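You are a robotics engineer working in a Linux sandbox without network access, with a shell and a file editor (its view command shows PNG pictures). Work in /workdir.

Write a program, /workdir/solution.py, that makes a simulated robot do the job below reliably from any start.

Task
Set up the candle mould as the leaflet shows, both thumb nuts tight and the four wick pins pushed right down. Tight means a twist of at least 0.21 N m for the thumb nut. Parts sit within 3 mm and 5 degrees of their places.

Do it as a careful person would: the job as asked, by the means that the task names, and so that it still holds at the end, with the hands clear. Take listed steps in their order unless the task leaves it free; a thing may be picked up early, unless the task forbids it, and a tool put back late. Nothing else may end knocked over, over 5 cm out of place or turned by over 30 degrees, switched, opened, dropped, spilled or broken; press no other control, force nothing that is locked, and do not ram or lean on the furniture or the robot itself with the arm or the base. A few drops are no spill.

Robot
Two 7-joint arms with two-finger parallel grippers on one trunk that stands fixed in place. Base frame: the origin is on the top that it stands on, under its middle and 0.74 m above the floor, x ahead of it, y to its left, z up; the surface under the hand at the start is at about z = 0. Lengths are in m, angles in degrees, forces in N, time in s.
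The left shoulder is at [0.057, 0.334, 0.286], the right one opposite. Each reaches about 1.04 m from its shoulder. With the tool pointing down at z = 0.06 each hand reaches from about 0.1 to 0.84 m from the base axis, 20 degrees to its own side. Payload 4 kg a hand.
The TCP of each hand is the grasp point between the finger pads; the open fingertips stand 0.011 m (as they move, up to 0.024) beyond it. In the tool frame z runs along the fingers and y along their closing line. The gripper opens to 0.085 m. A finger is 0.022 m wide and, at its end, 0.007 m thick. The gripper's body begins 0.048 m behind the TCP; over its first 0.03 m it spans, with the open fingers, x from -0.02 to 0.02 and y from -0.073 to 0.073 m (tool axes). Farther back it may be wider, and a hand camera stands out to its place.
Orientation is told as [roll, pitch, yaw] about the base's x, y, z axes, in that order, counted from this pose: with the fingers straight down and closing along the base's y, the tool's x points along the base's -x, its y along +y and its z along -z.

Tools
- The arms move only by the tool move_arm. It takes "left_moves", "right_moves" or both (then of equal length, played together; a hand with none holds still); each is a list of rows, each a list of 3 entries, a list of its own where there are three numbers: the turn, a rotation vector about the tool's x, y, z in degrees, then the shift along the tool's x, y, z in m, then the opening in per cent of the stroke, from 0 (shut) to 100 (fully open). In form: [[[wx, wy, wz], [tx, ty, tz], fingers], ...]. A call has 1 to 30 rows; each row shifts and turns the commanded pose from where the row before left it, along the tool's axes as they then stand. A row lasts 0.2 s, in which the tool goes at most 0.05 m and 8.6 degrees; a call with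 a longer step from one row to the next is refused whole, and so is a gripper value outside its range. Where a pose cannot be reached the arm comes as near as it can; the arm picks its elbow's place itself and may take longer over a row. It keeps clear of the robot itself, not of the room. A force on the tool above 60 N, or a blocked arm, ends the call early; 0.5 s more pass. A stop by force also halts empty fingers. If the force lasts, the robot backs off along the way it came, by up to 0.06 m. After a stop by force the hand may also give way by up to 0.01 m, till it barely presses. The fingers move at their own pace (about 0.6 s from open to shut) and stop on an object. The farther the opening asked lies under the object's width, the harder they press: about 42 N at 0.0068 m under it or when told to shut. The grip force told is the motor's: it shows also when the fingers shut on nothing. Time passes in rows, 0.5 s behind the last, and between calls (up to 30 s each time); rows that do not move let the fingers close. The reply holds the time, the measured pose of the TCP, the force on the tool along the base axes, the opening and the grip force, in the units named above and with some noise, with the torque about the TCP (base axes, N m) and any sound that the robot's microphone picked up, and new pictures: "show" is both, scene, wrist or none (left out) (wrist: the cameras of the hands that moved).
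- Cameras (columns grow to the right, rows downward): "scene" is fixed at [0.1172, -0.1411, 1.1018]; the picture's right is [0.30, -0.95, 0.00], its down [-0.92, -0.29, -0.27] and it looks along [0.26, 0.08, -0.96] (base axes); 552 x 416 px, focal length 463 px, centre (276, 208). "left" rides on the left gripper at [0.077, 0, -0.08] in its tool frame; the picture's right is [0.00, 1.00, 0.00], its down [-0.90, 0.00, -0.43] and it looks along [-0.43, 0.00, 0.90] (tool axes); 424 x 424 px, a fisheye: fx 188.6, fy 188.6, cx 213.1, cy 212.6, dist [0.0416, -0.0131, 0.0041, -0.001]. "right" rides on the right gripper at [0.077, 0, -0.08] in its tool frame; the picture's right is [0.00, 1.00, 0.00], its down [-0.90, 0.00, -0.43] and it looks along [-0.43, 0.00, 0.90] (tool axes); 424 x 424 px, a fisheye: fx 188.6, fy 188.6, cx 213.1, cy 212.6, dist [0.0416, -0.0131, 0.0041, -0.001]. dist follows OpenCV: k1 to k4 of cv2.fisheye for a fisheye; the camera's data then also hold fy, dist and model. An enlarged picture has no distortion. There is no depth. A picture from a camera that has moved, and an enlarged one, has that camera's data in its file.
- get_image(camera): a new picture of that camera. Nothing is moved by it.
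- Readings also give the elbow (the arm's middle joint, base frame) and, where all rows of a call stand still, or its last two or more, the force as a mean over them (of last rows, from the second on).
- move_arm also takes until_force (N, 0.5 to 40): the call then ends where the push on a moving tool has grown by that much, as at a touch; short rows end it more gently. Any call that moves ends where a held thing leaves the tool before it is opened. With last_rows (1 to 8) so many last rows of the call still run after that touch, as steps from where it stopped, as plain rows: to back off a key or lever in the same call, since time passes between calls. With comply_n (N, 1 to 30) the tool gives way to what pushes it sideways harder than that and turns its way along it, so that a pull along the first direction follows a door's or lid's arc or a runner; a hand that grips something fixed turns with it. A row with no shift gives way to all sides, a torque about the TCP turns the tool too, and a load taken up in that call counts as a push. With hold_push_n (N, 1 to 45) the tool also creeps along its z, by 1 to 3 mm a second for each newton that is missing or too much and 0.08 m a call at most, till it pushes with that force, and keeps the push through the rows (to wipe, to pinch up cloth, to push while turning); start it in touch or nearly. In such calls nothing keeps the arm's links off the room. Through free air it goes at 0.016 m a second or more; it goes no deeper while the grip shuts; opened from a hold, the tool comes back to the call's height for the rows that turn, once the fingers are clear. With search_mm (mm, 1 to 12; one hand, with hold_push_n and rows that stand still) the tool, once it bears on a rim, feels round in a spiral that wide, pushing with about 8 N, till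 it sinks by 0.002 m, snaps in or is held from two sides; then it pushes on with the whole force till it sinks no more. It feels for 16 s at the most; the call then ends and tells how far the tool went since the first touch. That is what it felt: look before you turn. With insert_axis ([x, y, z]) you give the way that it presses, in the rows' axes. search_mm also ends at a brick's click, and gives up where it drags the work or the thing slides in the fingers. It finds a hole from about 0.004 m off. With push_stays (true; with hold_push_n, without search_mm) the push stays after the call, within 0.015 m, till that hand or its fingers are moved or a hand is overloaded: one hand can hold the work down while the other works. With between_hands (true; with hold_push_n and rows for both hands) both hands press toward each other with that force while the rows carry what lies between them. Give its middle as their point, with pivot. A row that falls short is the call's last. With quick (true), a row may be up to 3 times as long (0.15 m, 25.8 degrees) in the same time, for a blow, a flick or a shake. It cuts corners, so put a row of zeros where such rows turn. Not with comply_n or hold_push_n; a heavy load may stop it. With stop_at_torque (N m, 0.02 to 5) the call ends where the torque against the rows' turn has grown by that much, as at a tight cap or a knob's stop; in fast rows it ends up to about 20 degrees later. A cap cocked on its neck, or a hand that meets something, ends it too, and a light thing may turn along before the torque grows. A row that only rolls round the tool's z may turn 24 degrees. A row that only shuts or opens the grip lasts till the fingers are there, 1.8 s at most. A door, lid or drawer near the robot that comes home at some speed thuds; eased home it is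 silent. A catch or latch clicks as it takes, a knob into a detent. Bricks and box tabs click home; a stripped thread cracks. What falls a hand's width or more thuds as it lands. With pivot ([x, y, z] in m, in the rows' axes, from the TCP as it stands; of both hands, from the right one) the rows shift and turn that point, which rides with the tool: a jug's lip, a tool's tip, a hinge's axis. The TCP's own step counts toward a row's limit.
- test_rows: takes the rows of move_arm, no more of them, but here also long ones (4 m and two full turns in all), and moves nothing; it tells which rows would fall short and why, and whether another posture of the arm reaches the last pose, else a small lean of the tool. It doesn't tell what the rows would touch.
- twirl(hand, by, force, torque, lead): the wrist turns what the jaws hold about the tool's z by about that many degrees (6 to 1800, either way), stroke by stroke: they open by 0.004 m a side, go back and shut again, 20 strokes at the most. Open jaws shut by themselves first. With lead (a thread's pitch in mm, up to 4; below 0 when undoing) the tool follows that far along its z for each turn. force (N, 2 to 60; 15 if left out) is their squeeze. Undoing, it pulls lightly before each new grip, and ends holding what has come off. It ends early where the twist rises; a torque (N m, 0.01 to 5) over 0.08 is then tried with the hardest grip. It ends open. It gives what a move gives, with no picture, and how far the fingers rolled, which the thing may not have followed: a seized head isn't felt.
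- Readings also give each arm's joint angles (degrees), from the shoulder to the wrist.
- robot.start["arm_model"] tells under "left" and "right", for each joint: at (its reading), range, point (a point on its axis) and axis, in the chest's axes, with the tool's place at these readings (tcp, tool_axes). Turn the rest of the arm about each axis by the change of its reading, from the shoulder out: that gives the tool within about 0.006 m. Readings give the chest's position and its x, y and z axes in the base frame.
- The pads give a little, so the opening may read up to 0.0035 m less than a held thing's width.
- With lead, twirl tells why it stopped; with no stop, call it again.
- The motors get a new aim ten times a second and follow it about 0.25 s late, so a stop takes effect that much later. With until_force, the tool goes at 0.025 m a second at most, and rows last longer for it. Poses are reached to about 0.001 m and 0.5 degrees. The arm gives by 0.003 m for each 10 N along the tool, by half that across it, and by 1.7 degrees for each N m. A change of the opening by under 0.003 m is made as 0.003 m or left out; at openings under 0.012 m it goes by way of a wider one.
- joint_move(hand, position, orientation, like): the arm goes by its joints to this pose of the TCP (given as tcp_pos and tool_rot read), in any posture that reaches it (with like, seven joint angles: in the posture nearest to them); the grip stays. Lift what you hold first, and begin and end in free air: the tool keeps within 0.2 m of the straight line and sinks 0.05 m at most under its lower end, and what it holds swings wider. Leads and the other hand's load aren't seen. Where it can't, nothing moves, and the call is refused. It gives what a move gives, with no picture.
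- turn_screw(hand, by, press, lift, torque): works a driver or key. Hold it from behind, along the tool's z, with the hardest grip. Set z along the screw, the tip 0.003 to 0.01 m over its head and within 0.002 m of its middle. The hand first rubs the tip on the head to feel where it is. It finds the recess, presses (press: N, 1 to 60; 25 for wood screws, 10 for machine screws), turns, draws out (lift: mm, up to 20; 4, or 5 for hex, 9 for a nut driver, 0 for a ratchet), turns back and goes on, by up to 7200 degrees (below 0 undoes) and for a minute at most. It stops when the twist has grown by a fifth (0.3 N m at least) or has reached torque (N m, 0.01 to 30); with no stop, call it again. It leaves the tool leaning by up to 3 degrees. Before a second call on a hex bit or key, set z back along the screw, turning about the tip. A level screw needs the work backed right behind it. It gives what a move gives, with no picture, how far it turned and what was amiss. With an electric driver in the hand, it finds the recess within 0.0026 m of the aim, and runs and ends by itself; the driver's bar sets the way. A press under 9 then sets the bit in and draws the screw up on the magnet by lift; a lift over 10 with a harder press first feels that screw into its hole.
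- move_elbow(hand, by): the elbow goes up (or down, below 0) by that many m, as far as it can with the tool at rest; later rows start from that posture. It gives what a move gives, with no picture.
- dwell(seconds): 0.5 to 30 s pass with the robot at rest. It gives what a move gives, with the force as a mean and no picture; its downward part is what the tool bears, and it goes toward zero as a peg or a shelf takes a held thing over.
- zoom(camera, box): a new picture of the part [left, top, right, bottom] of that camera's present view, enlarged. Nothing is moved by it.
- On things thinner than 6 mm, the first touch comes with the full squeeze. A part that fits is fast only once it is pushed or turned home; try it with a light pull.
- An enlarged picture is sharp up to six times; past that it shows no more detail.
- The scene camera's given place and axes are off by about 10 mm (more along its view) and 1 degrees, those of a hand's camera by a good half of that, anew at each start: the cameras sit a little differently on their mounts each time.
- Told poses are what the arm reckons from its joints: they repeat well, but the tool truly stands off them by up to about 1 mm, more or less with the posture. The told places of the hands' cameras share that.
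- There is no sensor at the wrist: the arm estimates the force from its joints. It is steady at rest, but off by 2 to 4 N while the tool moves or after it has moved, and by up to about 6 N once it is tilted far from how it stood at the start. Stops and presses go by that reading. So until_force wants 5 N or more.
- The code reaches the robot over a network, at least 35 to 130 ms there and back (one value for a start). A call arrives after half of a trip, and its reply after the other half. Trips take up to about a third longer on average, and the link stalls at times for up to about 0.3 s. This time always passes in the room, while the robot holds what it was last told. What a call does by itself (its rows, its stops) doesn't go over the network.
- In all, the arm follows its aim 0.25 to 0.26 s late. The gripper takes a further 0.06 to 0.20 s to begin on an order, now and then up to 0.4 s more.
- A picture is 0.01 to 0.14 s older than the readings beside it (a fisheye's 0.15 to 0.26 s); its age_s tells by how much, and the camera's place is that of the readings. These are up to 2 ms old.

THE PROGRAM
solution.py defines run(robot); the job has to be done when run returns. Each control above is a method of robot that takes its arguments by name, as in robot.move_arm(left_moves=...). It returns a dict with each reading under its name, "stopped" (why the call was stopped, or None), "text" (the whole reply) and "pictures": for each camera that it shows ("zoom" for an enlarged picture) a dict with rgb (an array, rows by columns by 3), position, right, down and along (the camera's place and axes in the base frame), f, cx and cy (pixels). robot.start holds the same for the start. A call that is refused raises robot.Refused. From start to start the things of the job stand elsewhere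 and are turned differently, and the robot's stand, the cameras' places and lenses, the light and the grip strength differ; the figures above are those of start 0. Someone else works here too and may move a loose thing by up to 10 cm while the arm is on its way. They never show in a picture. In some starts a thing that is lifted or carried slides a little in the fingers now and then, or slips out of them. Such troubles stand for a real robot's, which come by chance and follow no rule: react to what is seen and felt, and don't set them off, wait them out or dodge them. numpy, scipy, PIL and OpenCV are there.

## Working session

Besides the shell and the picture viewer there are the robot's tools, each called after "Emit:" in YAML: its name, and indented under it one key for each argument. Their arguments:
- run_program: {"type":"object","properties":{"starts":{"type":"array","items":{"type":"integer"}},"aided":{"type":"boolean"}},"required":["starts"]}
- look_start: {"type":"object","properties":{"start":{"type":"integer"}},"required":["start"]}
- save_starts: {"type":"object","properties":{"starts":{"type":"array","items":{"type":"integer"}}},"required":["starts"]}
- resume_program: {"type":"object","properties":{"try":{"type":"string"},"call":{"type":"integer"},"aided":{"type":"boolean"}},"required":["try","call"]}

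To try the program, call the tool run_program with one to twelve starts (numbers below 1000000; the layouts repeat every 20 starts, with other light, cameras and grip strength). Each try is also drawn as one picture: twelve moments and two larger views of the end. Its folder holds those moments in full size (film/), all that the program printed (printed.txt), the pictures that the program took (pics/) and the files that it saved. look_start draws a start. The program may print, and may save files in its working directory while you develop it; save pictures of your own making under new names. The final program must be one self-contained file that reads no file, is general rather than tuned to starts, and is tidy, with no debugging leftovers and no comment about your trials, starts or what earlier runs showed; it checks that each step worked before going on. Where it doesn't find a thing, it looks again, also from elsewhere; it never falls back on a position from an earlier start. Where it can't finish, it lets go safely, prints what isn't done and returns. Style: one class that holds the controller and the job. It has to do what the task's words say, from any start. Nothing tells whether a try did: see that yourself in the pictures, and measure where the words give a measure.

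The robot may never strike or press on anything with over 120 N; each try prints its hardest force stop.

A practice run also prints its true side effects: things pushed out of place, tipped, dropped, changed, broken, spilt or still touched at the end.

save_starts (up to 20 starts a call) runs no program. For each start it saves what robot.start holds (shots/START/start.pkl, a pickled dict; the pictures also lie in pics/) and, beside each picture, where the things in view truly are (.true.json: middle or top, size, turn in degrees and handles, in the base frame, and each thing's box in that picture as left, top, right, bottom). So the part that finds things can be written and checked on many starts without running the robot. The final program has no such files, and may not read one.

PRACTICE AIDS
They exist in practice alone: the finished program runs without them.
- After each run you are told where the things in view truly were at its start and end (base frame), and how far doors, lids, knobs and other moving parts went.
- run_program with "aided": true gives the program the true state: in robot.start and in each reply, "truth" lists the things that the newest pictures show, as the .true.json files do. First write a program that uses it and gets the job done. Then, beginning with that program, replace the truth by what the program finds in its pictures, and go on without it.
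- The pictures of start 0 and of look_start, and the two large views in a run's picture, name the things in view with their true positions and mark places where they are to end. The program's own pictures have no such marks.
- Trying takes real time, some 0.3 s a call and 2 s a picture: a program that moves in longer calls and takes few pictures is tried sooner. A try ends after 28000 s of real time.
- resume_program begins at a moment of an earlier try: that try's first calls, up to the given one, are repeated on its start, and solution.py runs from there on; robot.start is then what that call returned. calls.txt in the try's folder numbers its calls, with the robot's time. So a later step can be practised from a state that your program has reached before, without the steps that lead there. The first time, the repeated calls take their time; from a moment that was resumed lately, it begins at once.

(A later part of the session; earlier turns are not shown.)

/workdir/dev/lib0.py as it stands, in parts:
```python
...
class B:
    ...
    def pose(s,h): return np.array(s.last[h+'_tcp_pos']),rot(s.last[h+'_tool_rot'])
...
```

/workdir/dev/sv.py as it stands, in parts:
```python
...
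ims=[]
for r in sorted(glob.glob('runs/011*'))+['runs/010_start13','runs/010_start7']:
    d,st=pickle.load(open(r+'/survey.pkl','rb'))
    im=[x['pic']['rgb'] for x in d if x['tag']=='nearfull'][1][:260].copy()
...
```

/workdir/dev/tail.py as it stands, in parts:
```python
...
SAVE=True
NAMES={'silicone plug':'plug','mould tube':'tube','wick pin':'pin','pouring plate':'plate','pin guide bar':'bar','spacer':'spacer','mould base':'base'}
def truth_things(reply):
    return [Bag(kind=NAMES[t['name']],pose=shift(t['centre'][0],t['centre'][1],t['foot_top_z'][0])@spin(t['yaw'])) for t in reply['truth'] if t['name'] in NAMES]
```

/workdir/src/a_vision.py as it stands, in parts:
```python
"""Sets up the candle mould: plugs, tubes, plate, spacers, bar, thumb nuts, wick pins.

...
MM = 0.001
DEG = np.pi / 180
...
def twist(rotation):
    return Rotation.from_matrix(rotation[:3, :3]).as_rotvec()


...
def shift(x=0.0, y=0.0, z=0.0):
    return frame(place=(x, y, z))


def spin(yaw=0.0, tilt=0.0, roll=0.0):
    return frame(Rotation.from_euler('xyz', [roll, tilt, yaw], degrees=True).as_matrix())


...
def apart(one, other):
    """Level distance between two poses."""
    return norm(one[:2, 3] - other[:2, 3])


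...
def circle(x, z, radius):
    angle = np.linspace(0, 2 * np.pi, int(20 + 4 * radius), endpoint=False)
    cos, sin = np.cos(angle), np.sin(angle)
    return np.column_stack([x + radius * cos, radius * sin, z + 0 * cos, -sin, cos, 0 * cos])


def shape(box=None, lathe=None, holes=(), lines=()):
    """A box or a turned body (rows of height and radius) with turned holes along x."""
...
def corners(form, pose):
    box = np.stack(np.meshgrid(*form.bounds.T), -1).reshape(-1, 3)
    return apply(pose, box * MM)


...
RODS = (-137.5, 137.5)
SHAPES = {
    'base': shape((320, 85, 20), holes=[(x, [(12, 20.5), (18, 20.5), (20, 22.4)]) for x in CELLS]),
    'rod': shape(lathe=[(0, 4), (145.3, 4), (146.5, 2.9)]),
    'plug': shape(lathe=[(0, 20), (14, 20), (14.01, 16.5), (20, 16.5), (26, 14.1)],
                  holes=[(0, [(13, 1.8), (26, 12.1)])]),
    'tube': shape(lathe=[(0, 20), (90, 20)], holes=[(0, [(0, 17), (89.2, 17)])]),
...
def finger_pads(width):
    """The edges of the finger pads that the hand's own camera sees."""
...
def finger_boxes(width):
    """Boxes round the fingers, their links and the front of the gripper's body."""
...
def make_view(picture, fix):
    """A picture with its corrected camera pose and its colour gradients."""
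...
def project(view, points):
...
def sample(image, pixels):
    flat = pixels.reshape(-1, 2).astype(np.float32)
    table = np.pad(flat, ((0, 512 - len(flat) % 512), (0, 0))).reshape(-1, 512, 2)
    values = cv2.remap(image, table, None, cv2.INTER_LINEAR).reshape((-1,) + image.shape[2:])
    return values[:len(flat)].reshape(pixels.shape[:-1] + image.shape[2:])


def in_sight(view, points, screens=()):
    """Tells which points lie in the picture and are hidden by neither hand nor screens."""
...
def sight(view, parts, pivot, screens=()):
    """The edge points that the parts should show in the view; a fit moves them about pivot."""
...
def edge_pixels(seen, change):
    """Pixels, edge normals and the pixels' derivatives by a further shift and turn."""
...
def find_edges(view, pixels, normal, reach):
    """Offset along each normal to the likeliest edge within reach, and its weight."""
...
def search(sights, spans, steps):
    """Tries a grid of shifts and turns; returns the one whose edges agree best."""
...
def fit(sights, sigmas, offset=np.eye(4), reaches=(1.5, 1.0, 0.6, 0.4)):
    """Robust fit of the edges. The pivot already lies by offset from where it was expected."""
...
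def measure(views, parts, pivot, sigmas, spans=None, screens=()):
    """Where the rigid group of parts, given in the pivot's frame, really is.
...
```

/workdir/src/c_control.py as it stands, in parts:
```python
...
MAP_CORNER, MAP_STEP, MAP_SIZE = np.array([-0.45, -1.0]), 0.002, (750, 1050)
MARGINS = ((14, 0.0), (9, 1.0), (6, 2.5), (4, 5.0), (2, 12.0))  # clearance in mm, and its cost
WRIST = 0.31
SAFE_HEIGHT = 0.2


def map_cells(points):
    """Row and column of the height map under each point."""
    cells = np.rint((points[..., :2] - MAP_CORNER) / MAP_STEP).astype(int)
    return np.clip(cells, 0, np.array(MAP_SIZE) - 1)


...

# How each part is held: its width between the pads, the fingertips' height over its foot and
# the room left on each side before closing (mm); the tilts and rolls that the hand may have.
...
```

View /workdir/v/a.png

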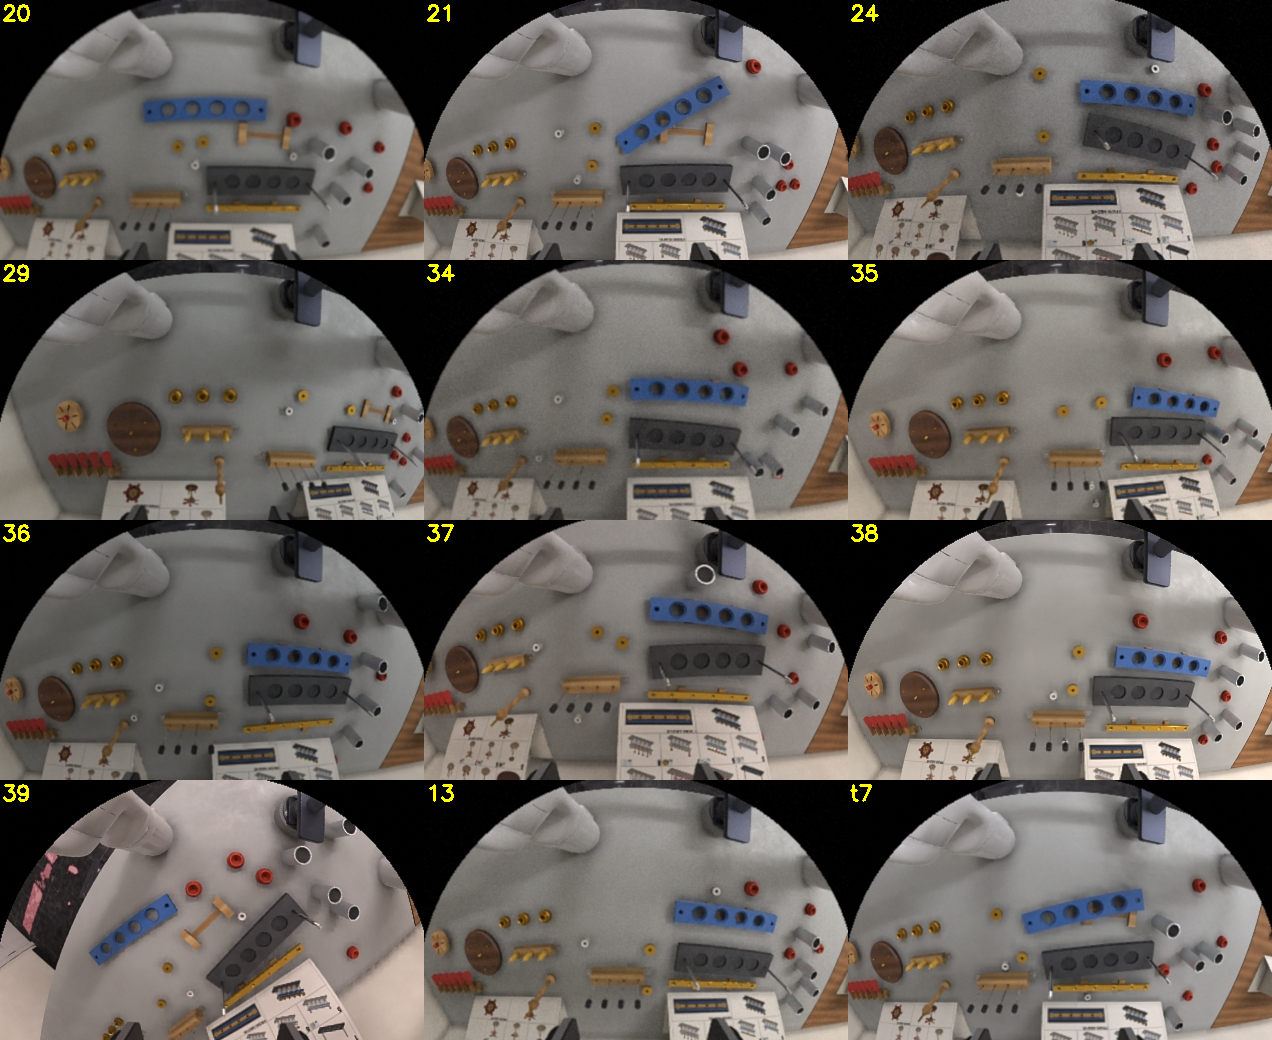

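```bash
cd /workdir && cat > dev/off.py <<'E'
import pickle,sys,glob,os,time
src=''.join(open('src/'+f).read() for f in sorted(os.listdir('src')) if f[0] in 'ab')
exec(src)
RUNS=sorted(glob.glob('runs/011*'))+['runs/010_start13','runs/010_start7']
NAMES={'silicone plug':'plug','mould tube':'tube','wick pin':'pin','pouring plate':'plate','pin guide bar':'bar','spacer':'spacer','mould base':'base','thumb nut':'nut'}
def truth_things(reply):
    return [Bag(kind=NAMES[t['name']],pose=shift(t['centre'][0],t['centre'][1],t['foot_top_z'][0])@spin(t['yaw'])) for t in reply['truth'] if t['name'] in NAMES]
def mk(x,fix=np.eye(4)):
    v=make_view(x['pic'],fix); v.tool=x['tool']; v.boxes=finger_boxes(x['width']); v.width=x['width']; return v
def overlay(view,sights_change,scale=2):
    im=cv2.resize(((view.rgb[:,:,::-1]/255.)**.6*255).astype(np.uint8),None,fx=scale,fy=scale,interpolation=cv2.INTER_CUBIC)
    for s,ch in sights_change:
        if len(s.points):
            uv,n,_=edge_pixels(s,ch); off,w=find_edges(view,uv,n,2.)
            for u,o,ww in zip(uv,off,w): cv2.circle(im,tuple(int(a) for a in((u+.5)*scale-.5)*16),12,(0,255,0) if ww>0 and abs(o)<1 else (0,0,255),-1,cv2.LINE_AA,4)
    return im
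ASSY=[(SHAPES['base'], np.eye(4))] + [(SHAPES['rod'], shift(x * MM, 0, 0.02)) for x in RODS]
np.set_printoptions(precision=2,suppress=True,linewidth=170)
E
cat > dev/t4.py <<'E'
exec(open('dev/off.py').read())
for r in RUNS:
    d,st=pickle.load(open(r+'/survey.pkl','rb'))
    B=[t.pose for t in truth_things(st) if t.kind=='base'][0]
    for arm in('left','right'):
        views=[mk(x) for x in d if x['arm']==arm and x['tag'].startswith('pads')]
        for v in views: v.boxes=None
        tool=views[0].tool
        def sights(pose): return [sight(v,[(finger_pads(v.width),v.tool@pose)],v.tool@pose) for v in views]
        U=np.repeat([MM,DEG],3)
        off=search(sights(np.eye(4)),np.array([14,14,14,0,0,0])*U,np.array([1,1,2,1,1,1])*U)
        res=[]
        for dy in(0,-1.55,1.55):
            o=off@shift(y=dy*MM)
            for _ in range(2):
                f=fit(sights(o),np.array([8,8,8,.7,.7,.7])*U,o); o=o@f.change
            res.append((f.match,o))
        m,o=max(res,key=lambda a:a[0])
        fix=inv(views[0].told)@tool@inv(o)@inv(tool)@views[0].told
        out=[]
        for x in d:
            if x['arm']==arm and x['tag']=='base':
                v=mk(x,fix); f=measure([v],ASSY,B,(5,5,5,1,1,2),(4,4,0,0,0,0))
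                e=inv(B)@f.pose; out.append(np.r_[v.tool[:3,:3].T@B[:3,:3]@e[:3,3]*1000,v.tool[:3,:3].T@B[:3,:3]@twist(e)/DEG])
        print(r[-2:],arm[0],np.array([a[0] for a in res]),np.r_[o[:3,3]*1000,twist(o)/DEG],'|',np.mean(out,0) if out else '')
E
time python dev/t4.py
```

```text
20 l [0.91 0.91 0.91] [ 2.08  1.26 -9.89 -0.07  0.05 -1.08] | [ 0.48 -0.54  1.9   0.06 -0.25 -0.16]
20 r [0.76 0.92 0.92] [-1.64 -0.61  8.11  0.28 -0.43  0.54] | [ 1.04 -1.34  0.52  0.16 -0.31 -0.26]
21 l [0.93 0.93 0.93] [ 3.23  2.71  3.83  0.09 -0.09 -0.14] | [ 0.87  0.42  0.34 -0.02 -0.09 -0.45]
21 r [0.97 0.97 0.97] [ 2.33 -8.86  3.25  0.6  -0.02 -0.32] | [-0.29  1.18  0.96 -0.05 -0.2  -0.38]
24 l [0.95 0.95 0.95] [-2.79 -3.87 -3.71  0.05 -0.65  0.14] | [-0.02  1.44  1.15 -0.06 -0.28  0.07]
24 r [0.75 0.93 0.93] [ 1.52  3.73  1.39 -0.55 -0.07 -0.56] | [ 1.95  0.61  0.14 -0.07 -0.12  0.46]
29 l [0.98 0.98 0.98] [-0.99 -8.31  4.18 -0.18 -0.03  0.53] | [ 0.22 -0.16  0.43  0.02 -0.24 -0.45]
29 r [0.79 0.97 0.97] [-5.25 -2.81  9.75 -0.18 -0.11 -0.09] | 
34 l [0.96 0.96 0.96] [-6.8  -3.11  1.57  0.47  0.01 -0.46] | [ 1.67  0.25  1.29 -0.08  0.03  0.03]
34 r [0.93 0.93 0.93] [ 6.03 -1.28 -5.58  0.24  0.2  -0.4 ] | [ 1.    0.14  1.14 -0.07  0.17  0.  ]
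35 l [0.9 0.9 0.9] [ 2.56 -0.96 -0.15  0.14  0.25  0.34] | [ 0.88  0.36  0.83 -0.04 -0.22 -0.14]
35 r [0.9 0.9 0.9] [-4.22  4.42 16.42  0.3  -0.22 -0.64] | [ 0.6  -0.91  1.02 -0.01 -0.18 -0.15]
36 l [0.92 0.92 0.92] [ 0.67  3.41  2.45  0.12 -0.21  0.09] | [ 0.55  0.16  0.78  0.04 -0.25  0.3 ]
36 r [0.93 0.93 0.93] [ 0.99 -0.72 -5.94 -0.03 -0.6  -0.46] | [ 1.7  -0.82  0.62 -0.04 -0.17  0.18]
37 l [0.94 0.94 0.94] [ 3.02 -2.75 -6.2  -0.82 -0.47  0.4 ] | [ 0.68 -0.51  0.74  0.11 -0.2   0.03]
37 r [0.98 0.98 0.98] [ 4.05 -6.95 -0.44 -0.07  0.41  0.02] | [ 1.78 -0.51 -0.6  -0.01 -0.05 -0.1 ]
38 l [0.93 0.93 0.93] [ 2.4   0.38  7.65 -0.44  0.22 -0.07] | [ 0.18 -0.37  0.86  0.05 -0.23 -0.43]
38 r [0.91 0.91 0.91] [-3.56 -1.91 11.36 -0.61 -0.08 -0.54] | [-0.13  1.74  0.56 -0.07 -0.16  0.  ]
39 l [0.9 0.9 0.9] [-4.22  2.42  2.92 -0.56  0.42  0.37] | [-1.   -1.22  0.58 -0.15 -0.41  0.27]
39 r [0.95 0.95 0.95] [ 5.61 -1.29 -0.99 -0.24 -0.52 -0.13] | 
13 l [0.91 0.91 0.91] [ -4.27   3.88 -10.21   0.56  -0.7   -0.25] | [ 0.08  1.23  1.2  -0.01 -0.38 -0.11]
13 r [0.91 0.91 0.91] [ 5.01  3.22  3.94 -0.05  0.33  0.17] | [ 0.81  1.84  0.25 -0.06  0.04 -0.1 ]
t7 l [0.93 0.93 0.93] [-7.01  3.13  3.15 -0.23  0.31 -0.13] | [-0.55  0.45  0.65  0.01 -0.5   0.31]
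t7 r [0.91 0.91 0.91] [-3.67 -5.34  4.16  0.5   0.01 -0.46] | [ 1.36  0.64  0.53 -0.11 -0.41  0.12]
real	0m27.086s
user	0m33.384s
sys	0m1.582s
```

```bash
cd /workdir && cat >> dev/off.py <<'E'
def calib(d,arm):
    views=[mk(x) for x in d if x['arm']==arm and x['tag'].startswith('pads')]
    for v in views: v.boxes=None
    tool=views[0].tool
    def sights(pose): return [sight(v,[(finger_pads(v.width),v.tool@pose)],v.tool@pose) for v in views]
    U=np.repeat([MM,DEG],3)
    off=search(sights(np.eye(4)),np.array([14,14,14,0,0,0])*U,np.array([1,1,2,1,1,1])*U)
    res=[]
    for dy in(0,-1.55,1.55):
        o=off@shift(y=dy*MM)
        for _ in range(2):
            f=fit(sights(o),np.array([8,8,8,.7,.7,.7])*U,o); o=o@f.change
        res.append((f.match,o))
    m,o=max(res,key=lambda a:a[0])
    return inv(views[0].told)@tool@inv(o)@inv(tool)@views[0].told
def load(r):
    d,st=pickle.load(open(r+'/survey.pkl','rb'))
    if not os.path.exists(r+'/fix.pkl'): pickle.dump({a:calib(d,a) for a in('left','right')},open(r+'/fix.pkl','wb'))
    fix=pickle.load(open(r+'/fix.pkl','rb'))
    stations=[[mk(x,fix[a]) for x in d if x['arm']==a and x['tag']==t] for t in('near','far') for a in('left','right')]
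    return stations,st,d,fix
E
cat > dev/t5.py <<'E'
exec(open('dev/off.py').read())
for r in RUNS: load(r)
S,st,d,fix=load('runs/011_start37')
xs,ys=np.meshgrid(np.arange(-.1,.72,.002),np.arange(-.7,.7,.002),indexing='ij')
P=np.dstack([xs,ys,0*xs+.012]); ims=[]
for tiles in S:
    im=np.zeros(P.shape,np.float32)
    for v in sorted(tiles,key=lambda v:v.f):
        ok=in_sight(v,P.reshape(-1,3)).reshape(P.shape[:2]); im[ok]=sample(v.rgb,project(v,P[ok]))
    ims.append(im[::-1,::-1]); print([round(v.f) for v in tiles],tiles[0].pose[:3,3],[round(v.noise,2) for v in tiles])
cv2.imwrite('v/a.png',np.vstack([np.hstack(ims[:2]),np.hstack(ims[2:])])[:,:,::-1]*1.3)
E
time python dev/t5.py
```

```text
[225, 326, 225, 304, 519, 311] [0.17 0.19 0.48] [1.31, 1.47, 1.26, 1.8, 1.29, 1.17]
[225, 326, 225, 304, 519, 311] [ 0.17 -0.18  0.48] [1.26, 1.45, 1.5, 1.56, 1.5, 1.36]
[225, 326, 225, 304, 519, 311] [0.26 0.35 0.49] [2.45, 1.5, 1.4, 1.1, 1.0, 1.9]
[225, 326, 225, 304, 519, 311] [ 0.27 -0.34  0.5 ] [1.24, 1.43, 2.66, 1.02, 1.23, 1.14][ WARN:0@32.714] global loadsave.cpp:1063 imwrite_ Unsupported depth image for selected encoder is fallbacked to CV_8U.

real	0m33.216s
user	0m40.703s
sys	0m3.589s
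```

View /workdir/v/a.png

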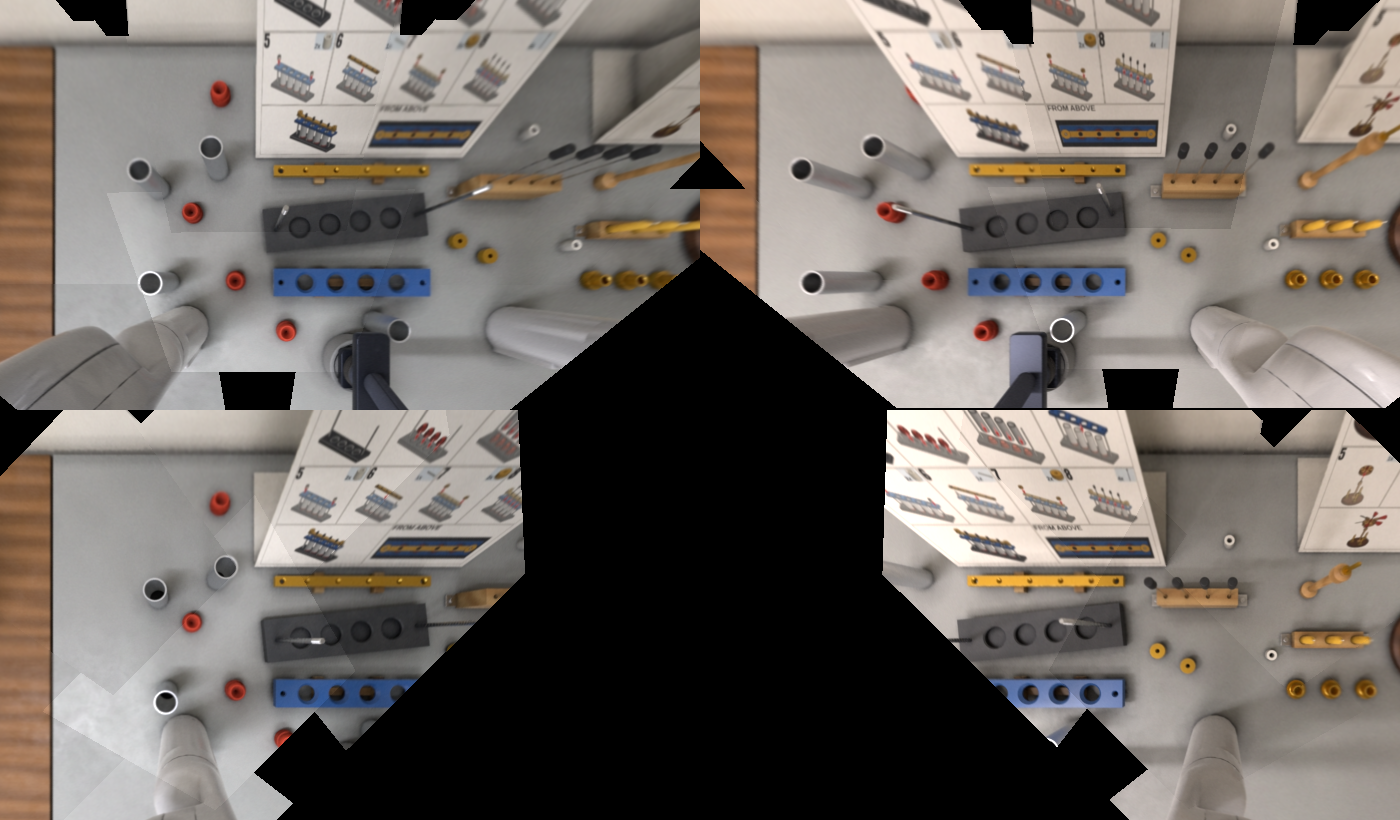

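```bash
cd /workdir && cat > dev/t6.py <<'E'
exec(open('dev/off.py').read())
S,st,d,fix=load('runs/011_start38')
ims=[]
for tiles in S[:2]:
    xs,ys=np.meshgrid(np.arange(.15,-.25,-.0007),np.arange(.22,-.22,-.0007),indexing='ij')
    P=np.dstack([xs,ys,0*xs]); im=np.zeros(P.shape,np.float32)
    for v in sorted(tiles,key=lambda v:v.f):
        v.boxes=None
        ok=in_sight(v,P.reshape(-1,3)).reshape(P.shape[:2]); im[ok]=sample(v.rgb,project(v,P[ok]))
    ims.append(((im/255)**.6*255).astype(np.uint8)); print(tiles[0].pose[:3,3]*1000)
cv2.imwrite('v/a.png',np.hstack(ims)[:,:,::-1])
E
python dev/t6.py
```

```text
[160.97 190.27 493.9 ]
[ 154.23 -188.32  495.9 ]
```

View /workdir/v/a.png

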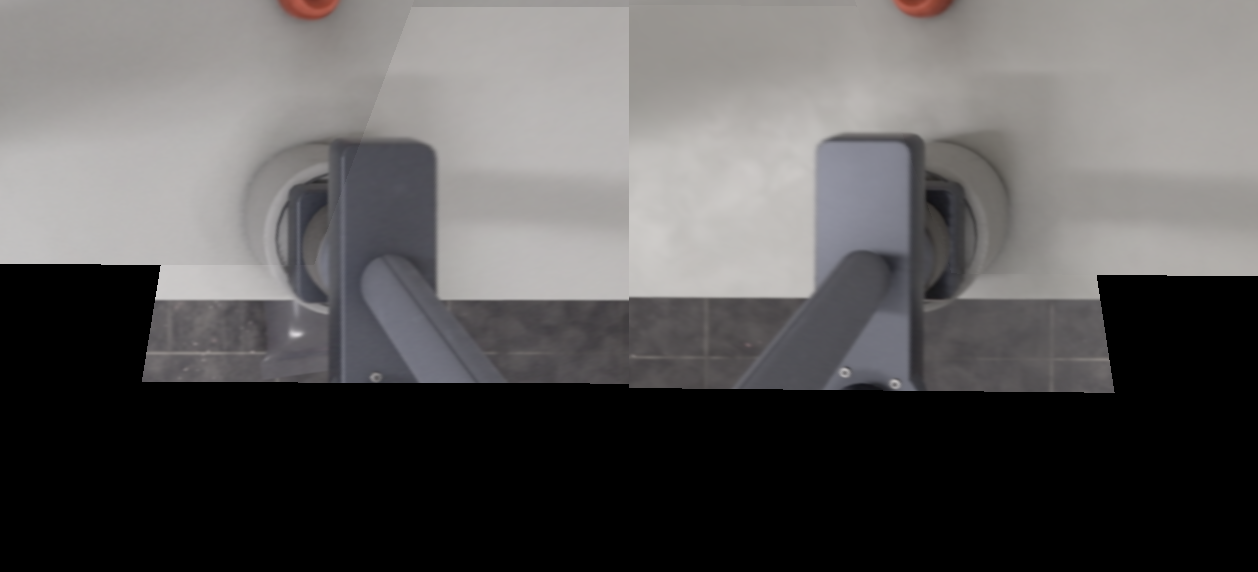

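```bash
cd /workdir
python - <<'E'
s=open('src/c_control.py').read()
head,rest=s.split("# How each part is held")
open('src/c_control.py','w').write("\n\n# ----------------------------------------------------------------- the job\n\nMARGINS = ((14, 0.0), (9, 1.0), (6, 2.5), (4, 5.0), (2, 12.0))  # clearance in mm, and its cost\nWRIST = 0.31\nSAFE_HEIGHT = 0.2\n\n# How each part is held"+rest)
head=head.replace("MARGINS = ((14, 0.0), (9, 1.0), (6, 2.5), (4, 5.0), (2, 12.0))  # clearance in mm, and its cost\nWRIST = 0.31\nSAFE_HEIGHT = 0.2\n","")
open('src/b1_map.py','w').write(head.rstrip()+'\n')
E
cat > src/b2_survey.py <<'E'


# -------------------------------------------------------------- the survey

# What marks a part from above: a colour, the height at which it shows, the ring or rectangle that
# has it (mm), and the least contrast with what lies round it.
LOOKS = {
    'base': Bag(colour='dark', height=20, face=(320, 85), least=0.2),
    'plate': Bag(colour='blue', height=20, face=(305, 54), least=0.05),
    'bar': Bag(colour='yellow', height=20, face=(305, 20), least=0.05),
    'pin': Bag(colour='dark', height=148, face=(0, 7), least=0.15),
    'tube': Bag(colour='light', height=90, face=(17, 20), least=0.04),
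    'plug': Bag(colour='red', height=18, face=(0, 18), least=0.1),
    'nut': Bag(colour='yellow', height=12, face=(4, 14), least=0.04),
    'spacer': Bag(colour='light', height=20, face=(5, 10), least=0.04),
}
MAP_POINTS = np.dstack([*(np.indices(MAP_SIZE) * MAP_STEP + MAP_CORNER[:, None, None]), np.zeros(MAP_SIZE)])


def fill_outline(mask, pixels):
    cv2.fillConvexPoly(mask, cv2.convexHull(np.rint(pixels).astype(np.int32)), 1)


def make_chart(whole, tiles):
    """All that the camera sees from one place, laid out on the map's plane."""
    hand = np.zeros(whole.rgb.shape[:2], np.uint8)
    for box in whole.boxes:
        fill_outline(hand, project(whole, corners(Bag(bounds=box), whole.tool)))
    pixels = project(whole, MAP_POINTS)
    seen = (sample(cv2.dilate(hand, np.ones((7, 7))), pixels) == 0) \
        & (norm(pixels - whole.centre, axis=2) < 0.98 * whole.centre.min())
    rgb = sample(whole.rgb, pixels)
    near = seen & (norm(MAP_POINTS[..., :2] - whole.pose[:2, 3], axis=2) < 0.4)
    rgb /= np.median(rgb[near], axis=0)
    for tile in sorted(tiles, key=lambda tile: tile.f):
        pixels = project(tile, MAP_POINTS)
        inside = seen & ((pixels > 1) & (pixels < len(tile.rgb) - 2)).all(2)
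        if inside.any():
            patch = sample(tile.rgb, pixels[inside])
            rgb[inside] = patch * np.median(rgb[inside] / (patch + 1), axis=0)
    red, green, blue = np.moveaxis(rgb, 2, 0)
    total = red + green + blue + 0.1
    light = np.log(total / 3)
    colours = dict(red=(red - 2 * green + blue) / total, yellow=(green - blue) / total,
                   blue=(blue - red) / total, light=light, dark=-light)
    return Bag(eye=whole.pose[:3, 3], whole=whole, tiles=tiles, seen=seen.astype(np.uint8), colours=colours)


def raised(chart, image, height):
    """A chart's image as it falls on the level plane at this height (m)."""
    scale = 1 - height / chart.eye[2]
    row, column = (chart.eye[:2] - MAP_CORNER) / MAP_STEP * (1 - scale)
    return cv2.warpAffine(image, np.array([[scale, 0, column], [0, scale, row]]), MAP_SIZE[::-1])


def peaks(score, least, spacing, count):
    """The highest places of a map, at least spacing (mm) apart."""
    score, cells = score.copy(), []
    while len(cells) < count and score.max() > least:
        row, column = np.unravel_index(score.argmax(), score.shape)
        cells.append((row, column))
        cv2.circle(score, (int(column), int(row)), round(spacing * MM / MAP_STEP), 0, -1)
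    return cells


def round_candidates(charts, kind):
    """Places where at least two charts show the part's ring of colour."""
    look = LOOKS[kind]
    inner, outer = look.face
    radius = np.hypot(*np.indices((33, 33)) - 16) * MAP_STEP / MM
    rings = [(inner, outer), (outer + 2, outer + 7)] + [(0.5 * inner - 3, inner - 2)] * (inner > 0)
    kernels = [np.float32((radius >= low) & (radius <= high)) for low, high in rings]
    scores = []
    for chart in charts:
        image = raised(chart, chart.colours[look.colour], look.height * MM)
        face, *others = (cv2.filter2D(image, -1, kernel / kernel.sum()) for kernel in kernels)
        seen = cv2.erode(raised(chart, chart.seen, look.height * MM), np.ones((outer, outer)))
        scores.append(cv2.dilate((face - np.max(others, axis=0)) * seen, np.ones((3, 3))))
    score = cv2.blur(np.sort(scores, axis=0)[-2:].prod(0).clip(0) ** 0.5, (3, 3))
    return [Bag(kind=kind, pose=shift(*MAP_POINTS[cell]), contrast=score[cell])
            for cell in peaks(score, look.least, 2 * outer + 6, 14)]


def long_candidates(charts, kind):
    """Places and turns at which the charts show the part's rectangle of colour."""
    look = LOOKS[kind]
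    seen = [raised(chart, chart.seen, look.height * MM) for chart in charts]
    images = [raised(chart, chart.colours[look.colour], look.height * MM) for chart in charts]
    image = (np.multiply(images, seen).sum(0) / np.maximum(np.sum(seen, axis=0), 1)).astype(np.float32)
    image = cv2.pyrDown(image.clip(0, 4 * look.least))
    offsets = np.dstack(np.indices((95, 95)) - 47) * 2 * MAP_STEP / MM
    scores = []
    for yaw in range(0, 180, 3):
        beyond = (abs(offsets @ spin(yaw)[:2, :2]) - np.array(look.face) / 2).max(2)
        face, rim = beyond < 0, (beyond > 0) & (beyond < 14)
        scores.append(cv2.filter2D(image, -1, np.float32(face / face.sum() - rim / rim.sum())))
    score, yaws = np.max(scores, axis=0), 3 * np.argmax(scores, axis=0)
    return [Bag(kind=kind, pose=shift(*MAP_POINTS[::2, ::2][cell]) @ spin(yaws[cell]), contrast=score[cell])
            for cell in peaks(score, look.least, 40, 3)]
E
cat >> dev/off.py <<'E'
def charts_of(r):
    S,st,d,fix=load(r); out=[]
    for tiles,(t,a) in zip(S,[(t,a) for t in('near','far') for a in('left','right')]):
        if not tiles: continue
        x=[x for x in d if x['arm']==a and x['tag']==t+'full'][0]; w=mk(x,fix[a]); w.dist=x['pic']['dist']
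        out.append(make_chart(w,tiles))
    return out,st
E
cat > dev/t7.py <<'E'
exec(open('dev/off.py').read())
for r in RUNS:
    t=time.time(); C,st=charts_of(r); T=truth_things(st); t1=time.time(); print('==',r[-2:])
    for kind in LOOKS:
        c=(long_candidates if kind in('base','plate','bar') else round_candidates)(C,kind)
        def mark(x):
            e=min([apart(x.pose,t.pose) for t in T if t.kind==kind]+[1])
            return f"{x.contrast:.2f}"+(f"*{e*1000:.0f}" if e<.015 else '')
        print('  ',kind[:4],*[mark(x) for x in c[:9]],end=' |')
    print(f' {t1-t:.1f} {time.time()-t1:.1f}')
E
python dev/t7.py
```

```text
== 20
   base 0.55 0.50 0.47 |   plat 0.14*6 0.10 0.10 |   bar 0.14*2 0.10 0.09 |   pin 0.84*1 0.78*4 0.72*1 0.71*4 0.64 0.59 0.58 0.54 0.53 |   tube 0.21*2 0.17*2 0.15 0.11*0 0.11 0.10 0.10 0.09 0.09 |   plug 0.29*3 0.29*2 0.26*1 0.26*1 0.10 |   nut 0.05 0.05 0.04 0.04 0.04 |   spac 0.57 0.50*1 0.29 0.26 0.20 0.20 0.19 0.18 0.17 | 5.0 9.4
== 21
   base 0.48 0.48 0.38 |   plat 0.13*1 0.10 0.09 |   bar 0.14*2 0.10 0.09 |   pin 0.80*4 0.79*5 0.77*1 0.69*4 0.67 0.63 0.59 0.58 0.58 |   tube 0.30*1 0.25*1 0.19*1 0.17 0.16 0.15*2 0.13 0.12 0.12 |   plug 0.27*3 0.27*3 0.26*1 0.25*3 |   nut 0.07 0.04 0.04 |   spac 0.51*1 0.42 0.30 0.24 0.24 0.23 0.23 0.20 0.19 | 5.0 9.4
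== 24
   base 0.51 0.47 0.37 |   plat 0.12*1 0.09 0.09 |   bar 0.14*1 0.10 0.10 |   pin 0.77 0.77*3 0.65*5 0.64*3 0.61*2 0.60 0.60 0.57 0.56 |   tube 0.35*1 0.32*0 0.24*1 0.19*1 0.18 0.15 0.14 0.13 0.11 |   plug 0.29*1 0.28*1 0.28*2 0.24*4 |   nut 0.07 0.06 0.04 |   spac 0.51 0.40*1 0.26 0.21 0.20 0.20 0.20 0.16 0.16 | 4.4 9.0
== 29
   base 0.53 0.43 0.41 |   plat 0.12*6 0.08 0.08 |   bar 0.14*1 0.10 0.09 |   pin 0.90*1 0.89*1 0.84*1 0.82*1 0.64 0.58 0.55 0.55 0.54 |   tube 0.24*1 0.17 0.14 0.13 0.13 0.12 0.11 0.10*2 0.10 |   plug 0.27*3 0.25*2 0.22*2 0.22*2 0.14 0.14 0.10 |   nut 0.06 0.04 0.04 |   spac 0.54 0.46*2 0.25 0.22 0.21 0.19 0.16 0.16 0.16 | 4.3 8.4
== 34
   base 0.47 0.44 0.39 |   plat 0.13*2 0.09 0.09 |   bar 0.14*5 0.09 0.09 |   pin 0.82*1 0.77*7 0.76 0.74*8 0.73 0.72*1 0.61 0.55 0.55 |   tube 0.24*1 0.18*2 0.14*4 0.14 0.14 0.12 0.11 0.11 0.10*4 |   plug 0.27*1 0.26*2 0.25*2 0.24*6 |   nut 0.05 0.04 |   spac 0.43 0.37*4 0.25 0.22 0.21 0.20 0.20 0.20 0.19 | 4.1 8.6
== 35
   base 0.45 0.40 0.34 |   plat 0.13*2 0.09 0.09 |   bar 0.14*2 0.10 0.09 |   pin 0.86*1 0.85*1 0.79*1 0.79*2 0.54 0.53 0.53 0.53 0.52 |   tube 0.39*2 0.21*1 0.13 0.11 0.10*0 0.10 0.10 0.10 0.10 |   plug 0.27*0 0.25*1 0.25*1 0.25*1 0.13 |   nut 0.04 |   spac 0.48 0.43*0 0.27 0.21 0.18 0.17 0.16 0.16 0.15 | 4.1 7.9
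== 36
   base 0.46 0.42 0.41 |   plat 0.13*2 0.09 0.08 |   bar 0.14*3 0.10 0.10 |   pin 0.93*1 0.89 0.86*4 0.78*1 0.77*1 0.58 0.57 0.57 0.56 |   tube 0.29*1 0.15 0.11 0.11 0.11*1 0.10 0.10 0.10 0.09*1 |   plug 0.27*2 0.27*1 0.27*1 0.21*1 0.11 |   nut 0.07 0.05 0.04 0.04 0.04 0.04 0.04 0.04 0.04 |   spac 0.47*2 0.45 0.28 0.25 0.22 0.20 0.19 0.19 0.18 | 3.9 8.2
== 37
   base 0.49 0.42 0.39 |   plat 0.13*1 0.09 0.09 |   bar 0.15*1 0.10 0.10 |   pin 0.77*1 0.65*1 0.62 0.61*2 0.61*0 0.57 0.57 0.56 0.55 |   tube 0.32*1 0.31*2 0.18 0.15 0.15 0.14 0.12*0 0.12*1 0.12 |   plug 0.29*2 0.28*0 0.25*2 0.21*3 |   nut 0.08 0.06 0.05 0.04 0.04 0.04 0.04 0.04 0.04 |   spac 0.46 0.46*1 0.24 0.24 0.22 0.17 0.17 0.16 0.16 | 3.8 7.3
== 38
   base 0.49 0.45 0.42 |   plat 0.12*3 0.09 0.08 |   bar 0.14*1 0.09 0.09 |   pin 0.85*3 0.82*1 0.77*1 0.73*2 0.66 0.60 0.56 0.55 0.54 |   tube 0.22*1 0.17*1 0.15 0.12 0.11*1 0.10 0.10 0.09 0.09 |   plug 0.26*2 0.26*1 0.26*1 0.21*3 0.16 0.11 |   nut 0.07 0.05 0.04 |   spac 0.47 0.39*1 0.24 0.23 0.20 0.19 0.18 0.18 0.17 | 3.1 6.5
== 39
   base 0.44 0.37 0.36 |   plat 0.14*7 0.10 0.10 |   bar 0.15*1 0.10 0.10 |   pin 0.93 0.84 0.77 0.75*4 0.74*4 0.70 0.69*1 0.64 0.63 |   tube 0.44*1 0.38*2 0.22*7 0.22*2 0.14 0.11 0.11 0.10 0.10 |   plug 0.29*1 0.28*2 0.28*3 0.25*4 |   nut 0.09 0.05 0.04 0.04 0.04 |   spac 0.61 0.42*1 0.27 0.22 0.21 0.20 0.20 0.19 0.18 | 3.4 7.3
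== 13
   base 0.52 0.44 0.42 |   plat 0.13*2 0.09 0.09 |   bar 0.14*1 0.10 0.09 |   pin 0.84*3 0.79*3 0.77*2 0.77*1 0.58 0.56 0.54 0.53 0.51 |   tube 0.28*0 0.22*1 0.15 0.14 0.11 0.11 0.11 0.11 0.10 |   plug 0.27*2 0.27*1 0.26*1 0.25*1 0.11 |   nut 0.04 0.04 0.04 0.04 0.04 |   spac 0.54 0.45*2 0.25 0.22 0.20 0.20 0.19 0.18 0.18 | 3.2 7.7
== t7
   base 0.51 0.47 0.44 |   plat 0.13*4 0.09 0.09 |   bar 0.14*2 0.10 0.09 |   pin 0.79*3 0.79*2 0.77*3 0.69*1 0.66 0.60 0.59 0.57 0.52 |   tube 0.20*2 0.19*1 0.16*1 0.13 0.13 0.12 0.11 0.11 0.10 |   plug 0.28*3 0.27*4 0.24*1 0.23*1 |   nut 0.06 0.06 0.06 0.06 0.04 0.04 0.04 |   spac 0.58 0.57*2 0.27 0.23 0.20 0.20 0.19 0.18 0.18 | 3.4 5.9
```

```bash
cd /workdir && cat >> dev/off.py <<'E'
def cached(r):
    f='/tmp/chart_'+r[-2:]+'.pkl'
    if not os.path.exists(f): pickle.dump(charts_of(r),open(f,'wb'))
    return pickle.load(open(f,'rb'))
E
cat > dev/t8.py <<'E'
exec(open('dev/off.py').read())
rows=[]
for r in RUNS:
    C,st=cached(r); T=truth_things(st); row=[]
    I=[raised(c,c.colours['light'],.09) for c in C]
    for t in [t for t in T if t.kind=='tube'][:4]:
        i,j=map_cells(t.pose[:3,3])
        for im in I: row.append(cv2.resize((np.exp(im[i-18:i+19,j-18:j+19])*140).clip(0,255).astype(np.uint8),(74,74),interpolation=cv2.INTER_CUBIC))
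    row+= [row[0]*0]*(16-len(row)); rows.append(np.hstack(row))
    if r[-2:] in('20','39'): print([(c.pose[:2,3],round(twist(c.pose)[2]/DEG)) for c in long_candidates(C,'base')],[t.pose[:2,3] for t in T if t.kind=='base'])
cv2.imwrite('v/a.png',np.vstack(rows))
E
python dev/t8.py; df -h /tmp | tail -1
```

```text
[(array([-0.08, -0.63]), 90), (array([-0.08,  0.57]), 90), (array([-0.08, -0.55]), 90)] [array([ 0.39, -0.04])]
[(array([-0.3 , -0.08]), 150), (array([ 0.32, -0.73]), 135), (array([-0.37, -0.03]), 135)] [array([ 0.35, -0.08])]
/dev/vda        252G  5.0G   77G   7% /
```

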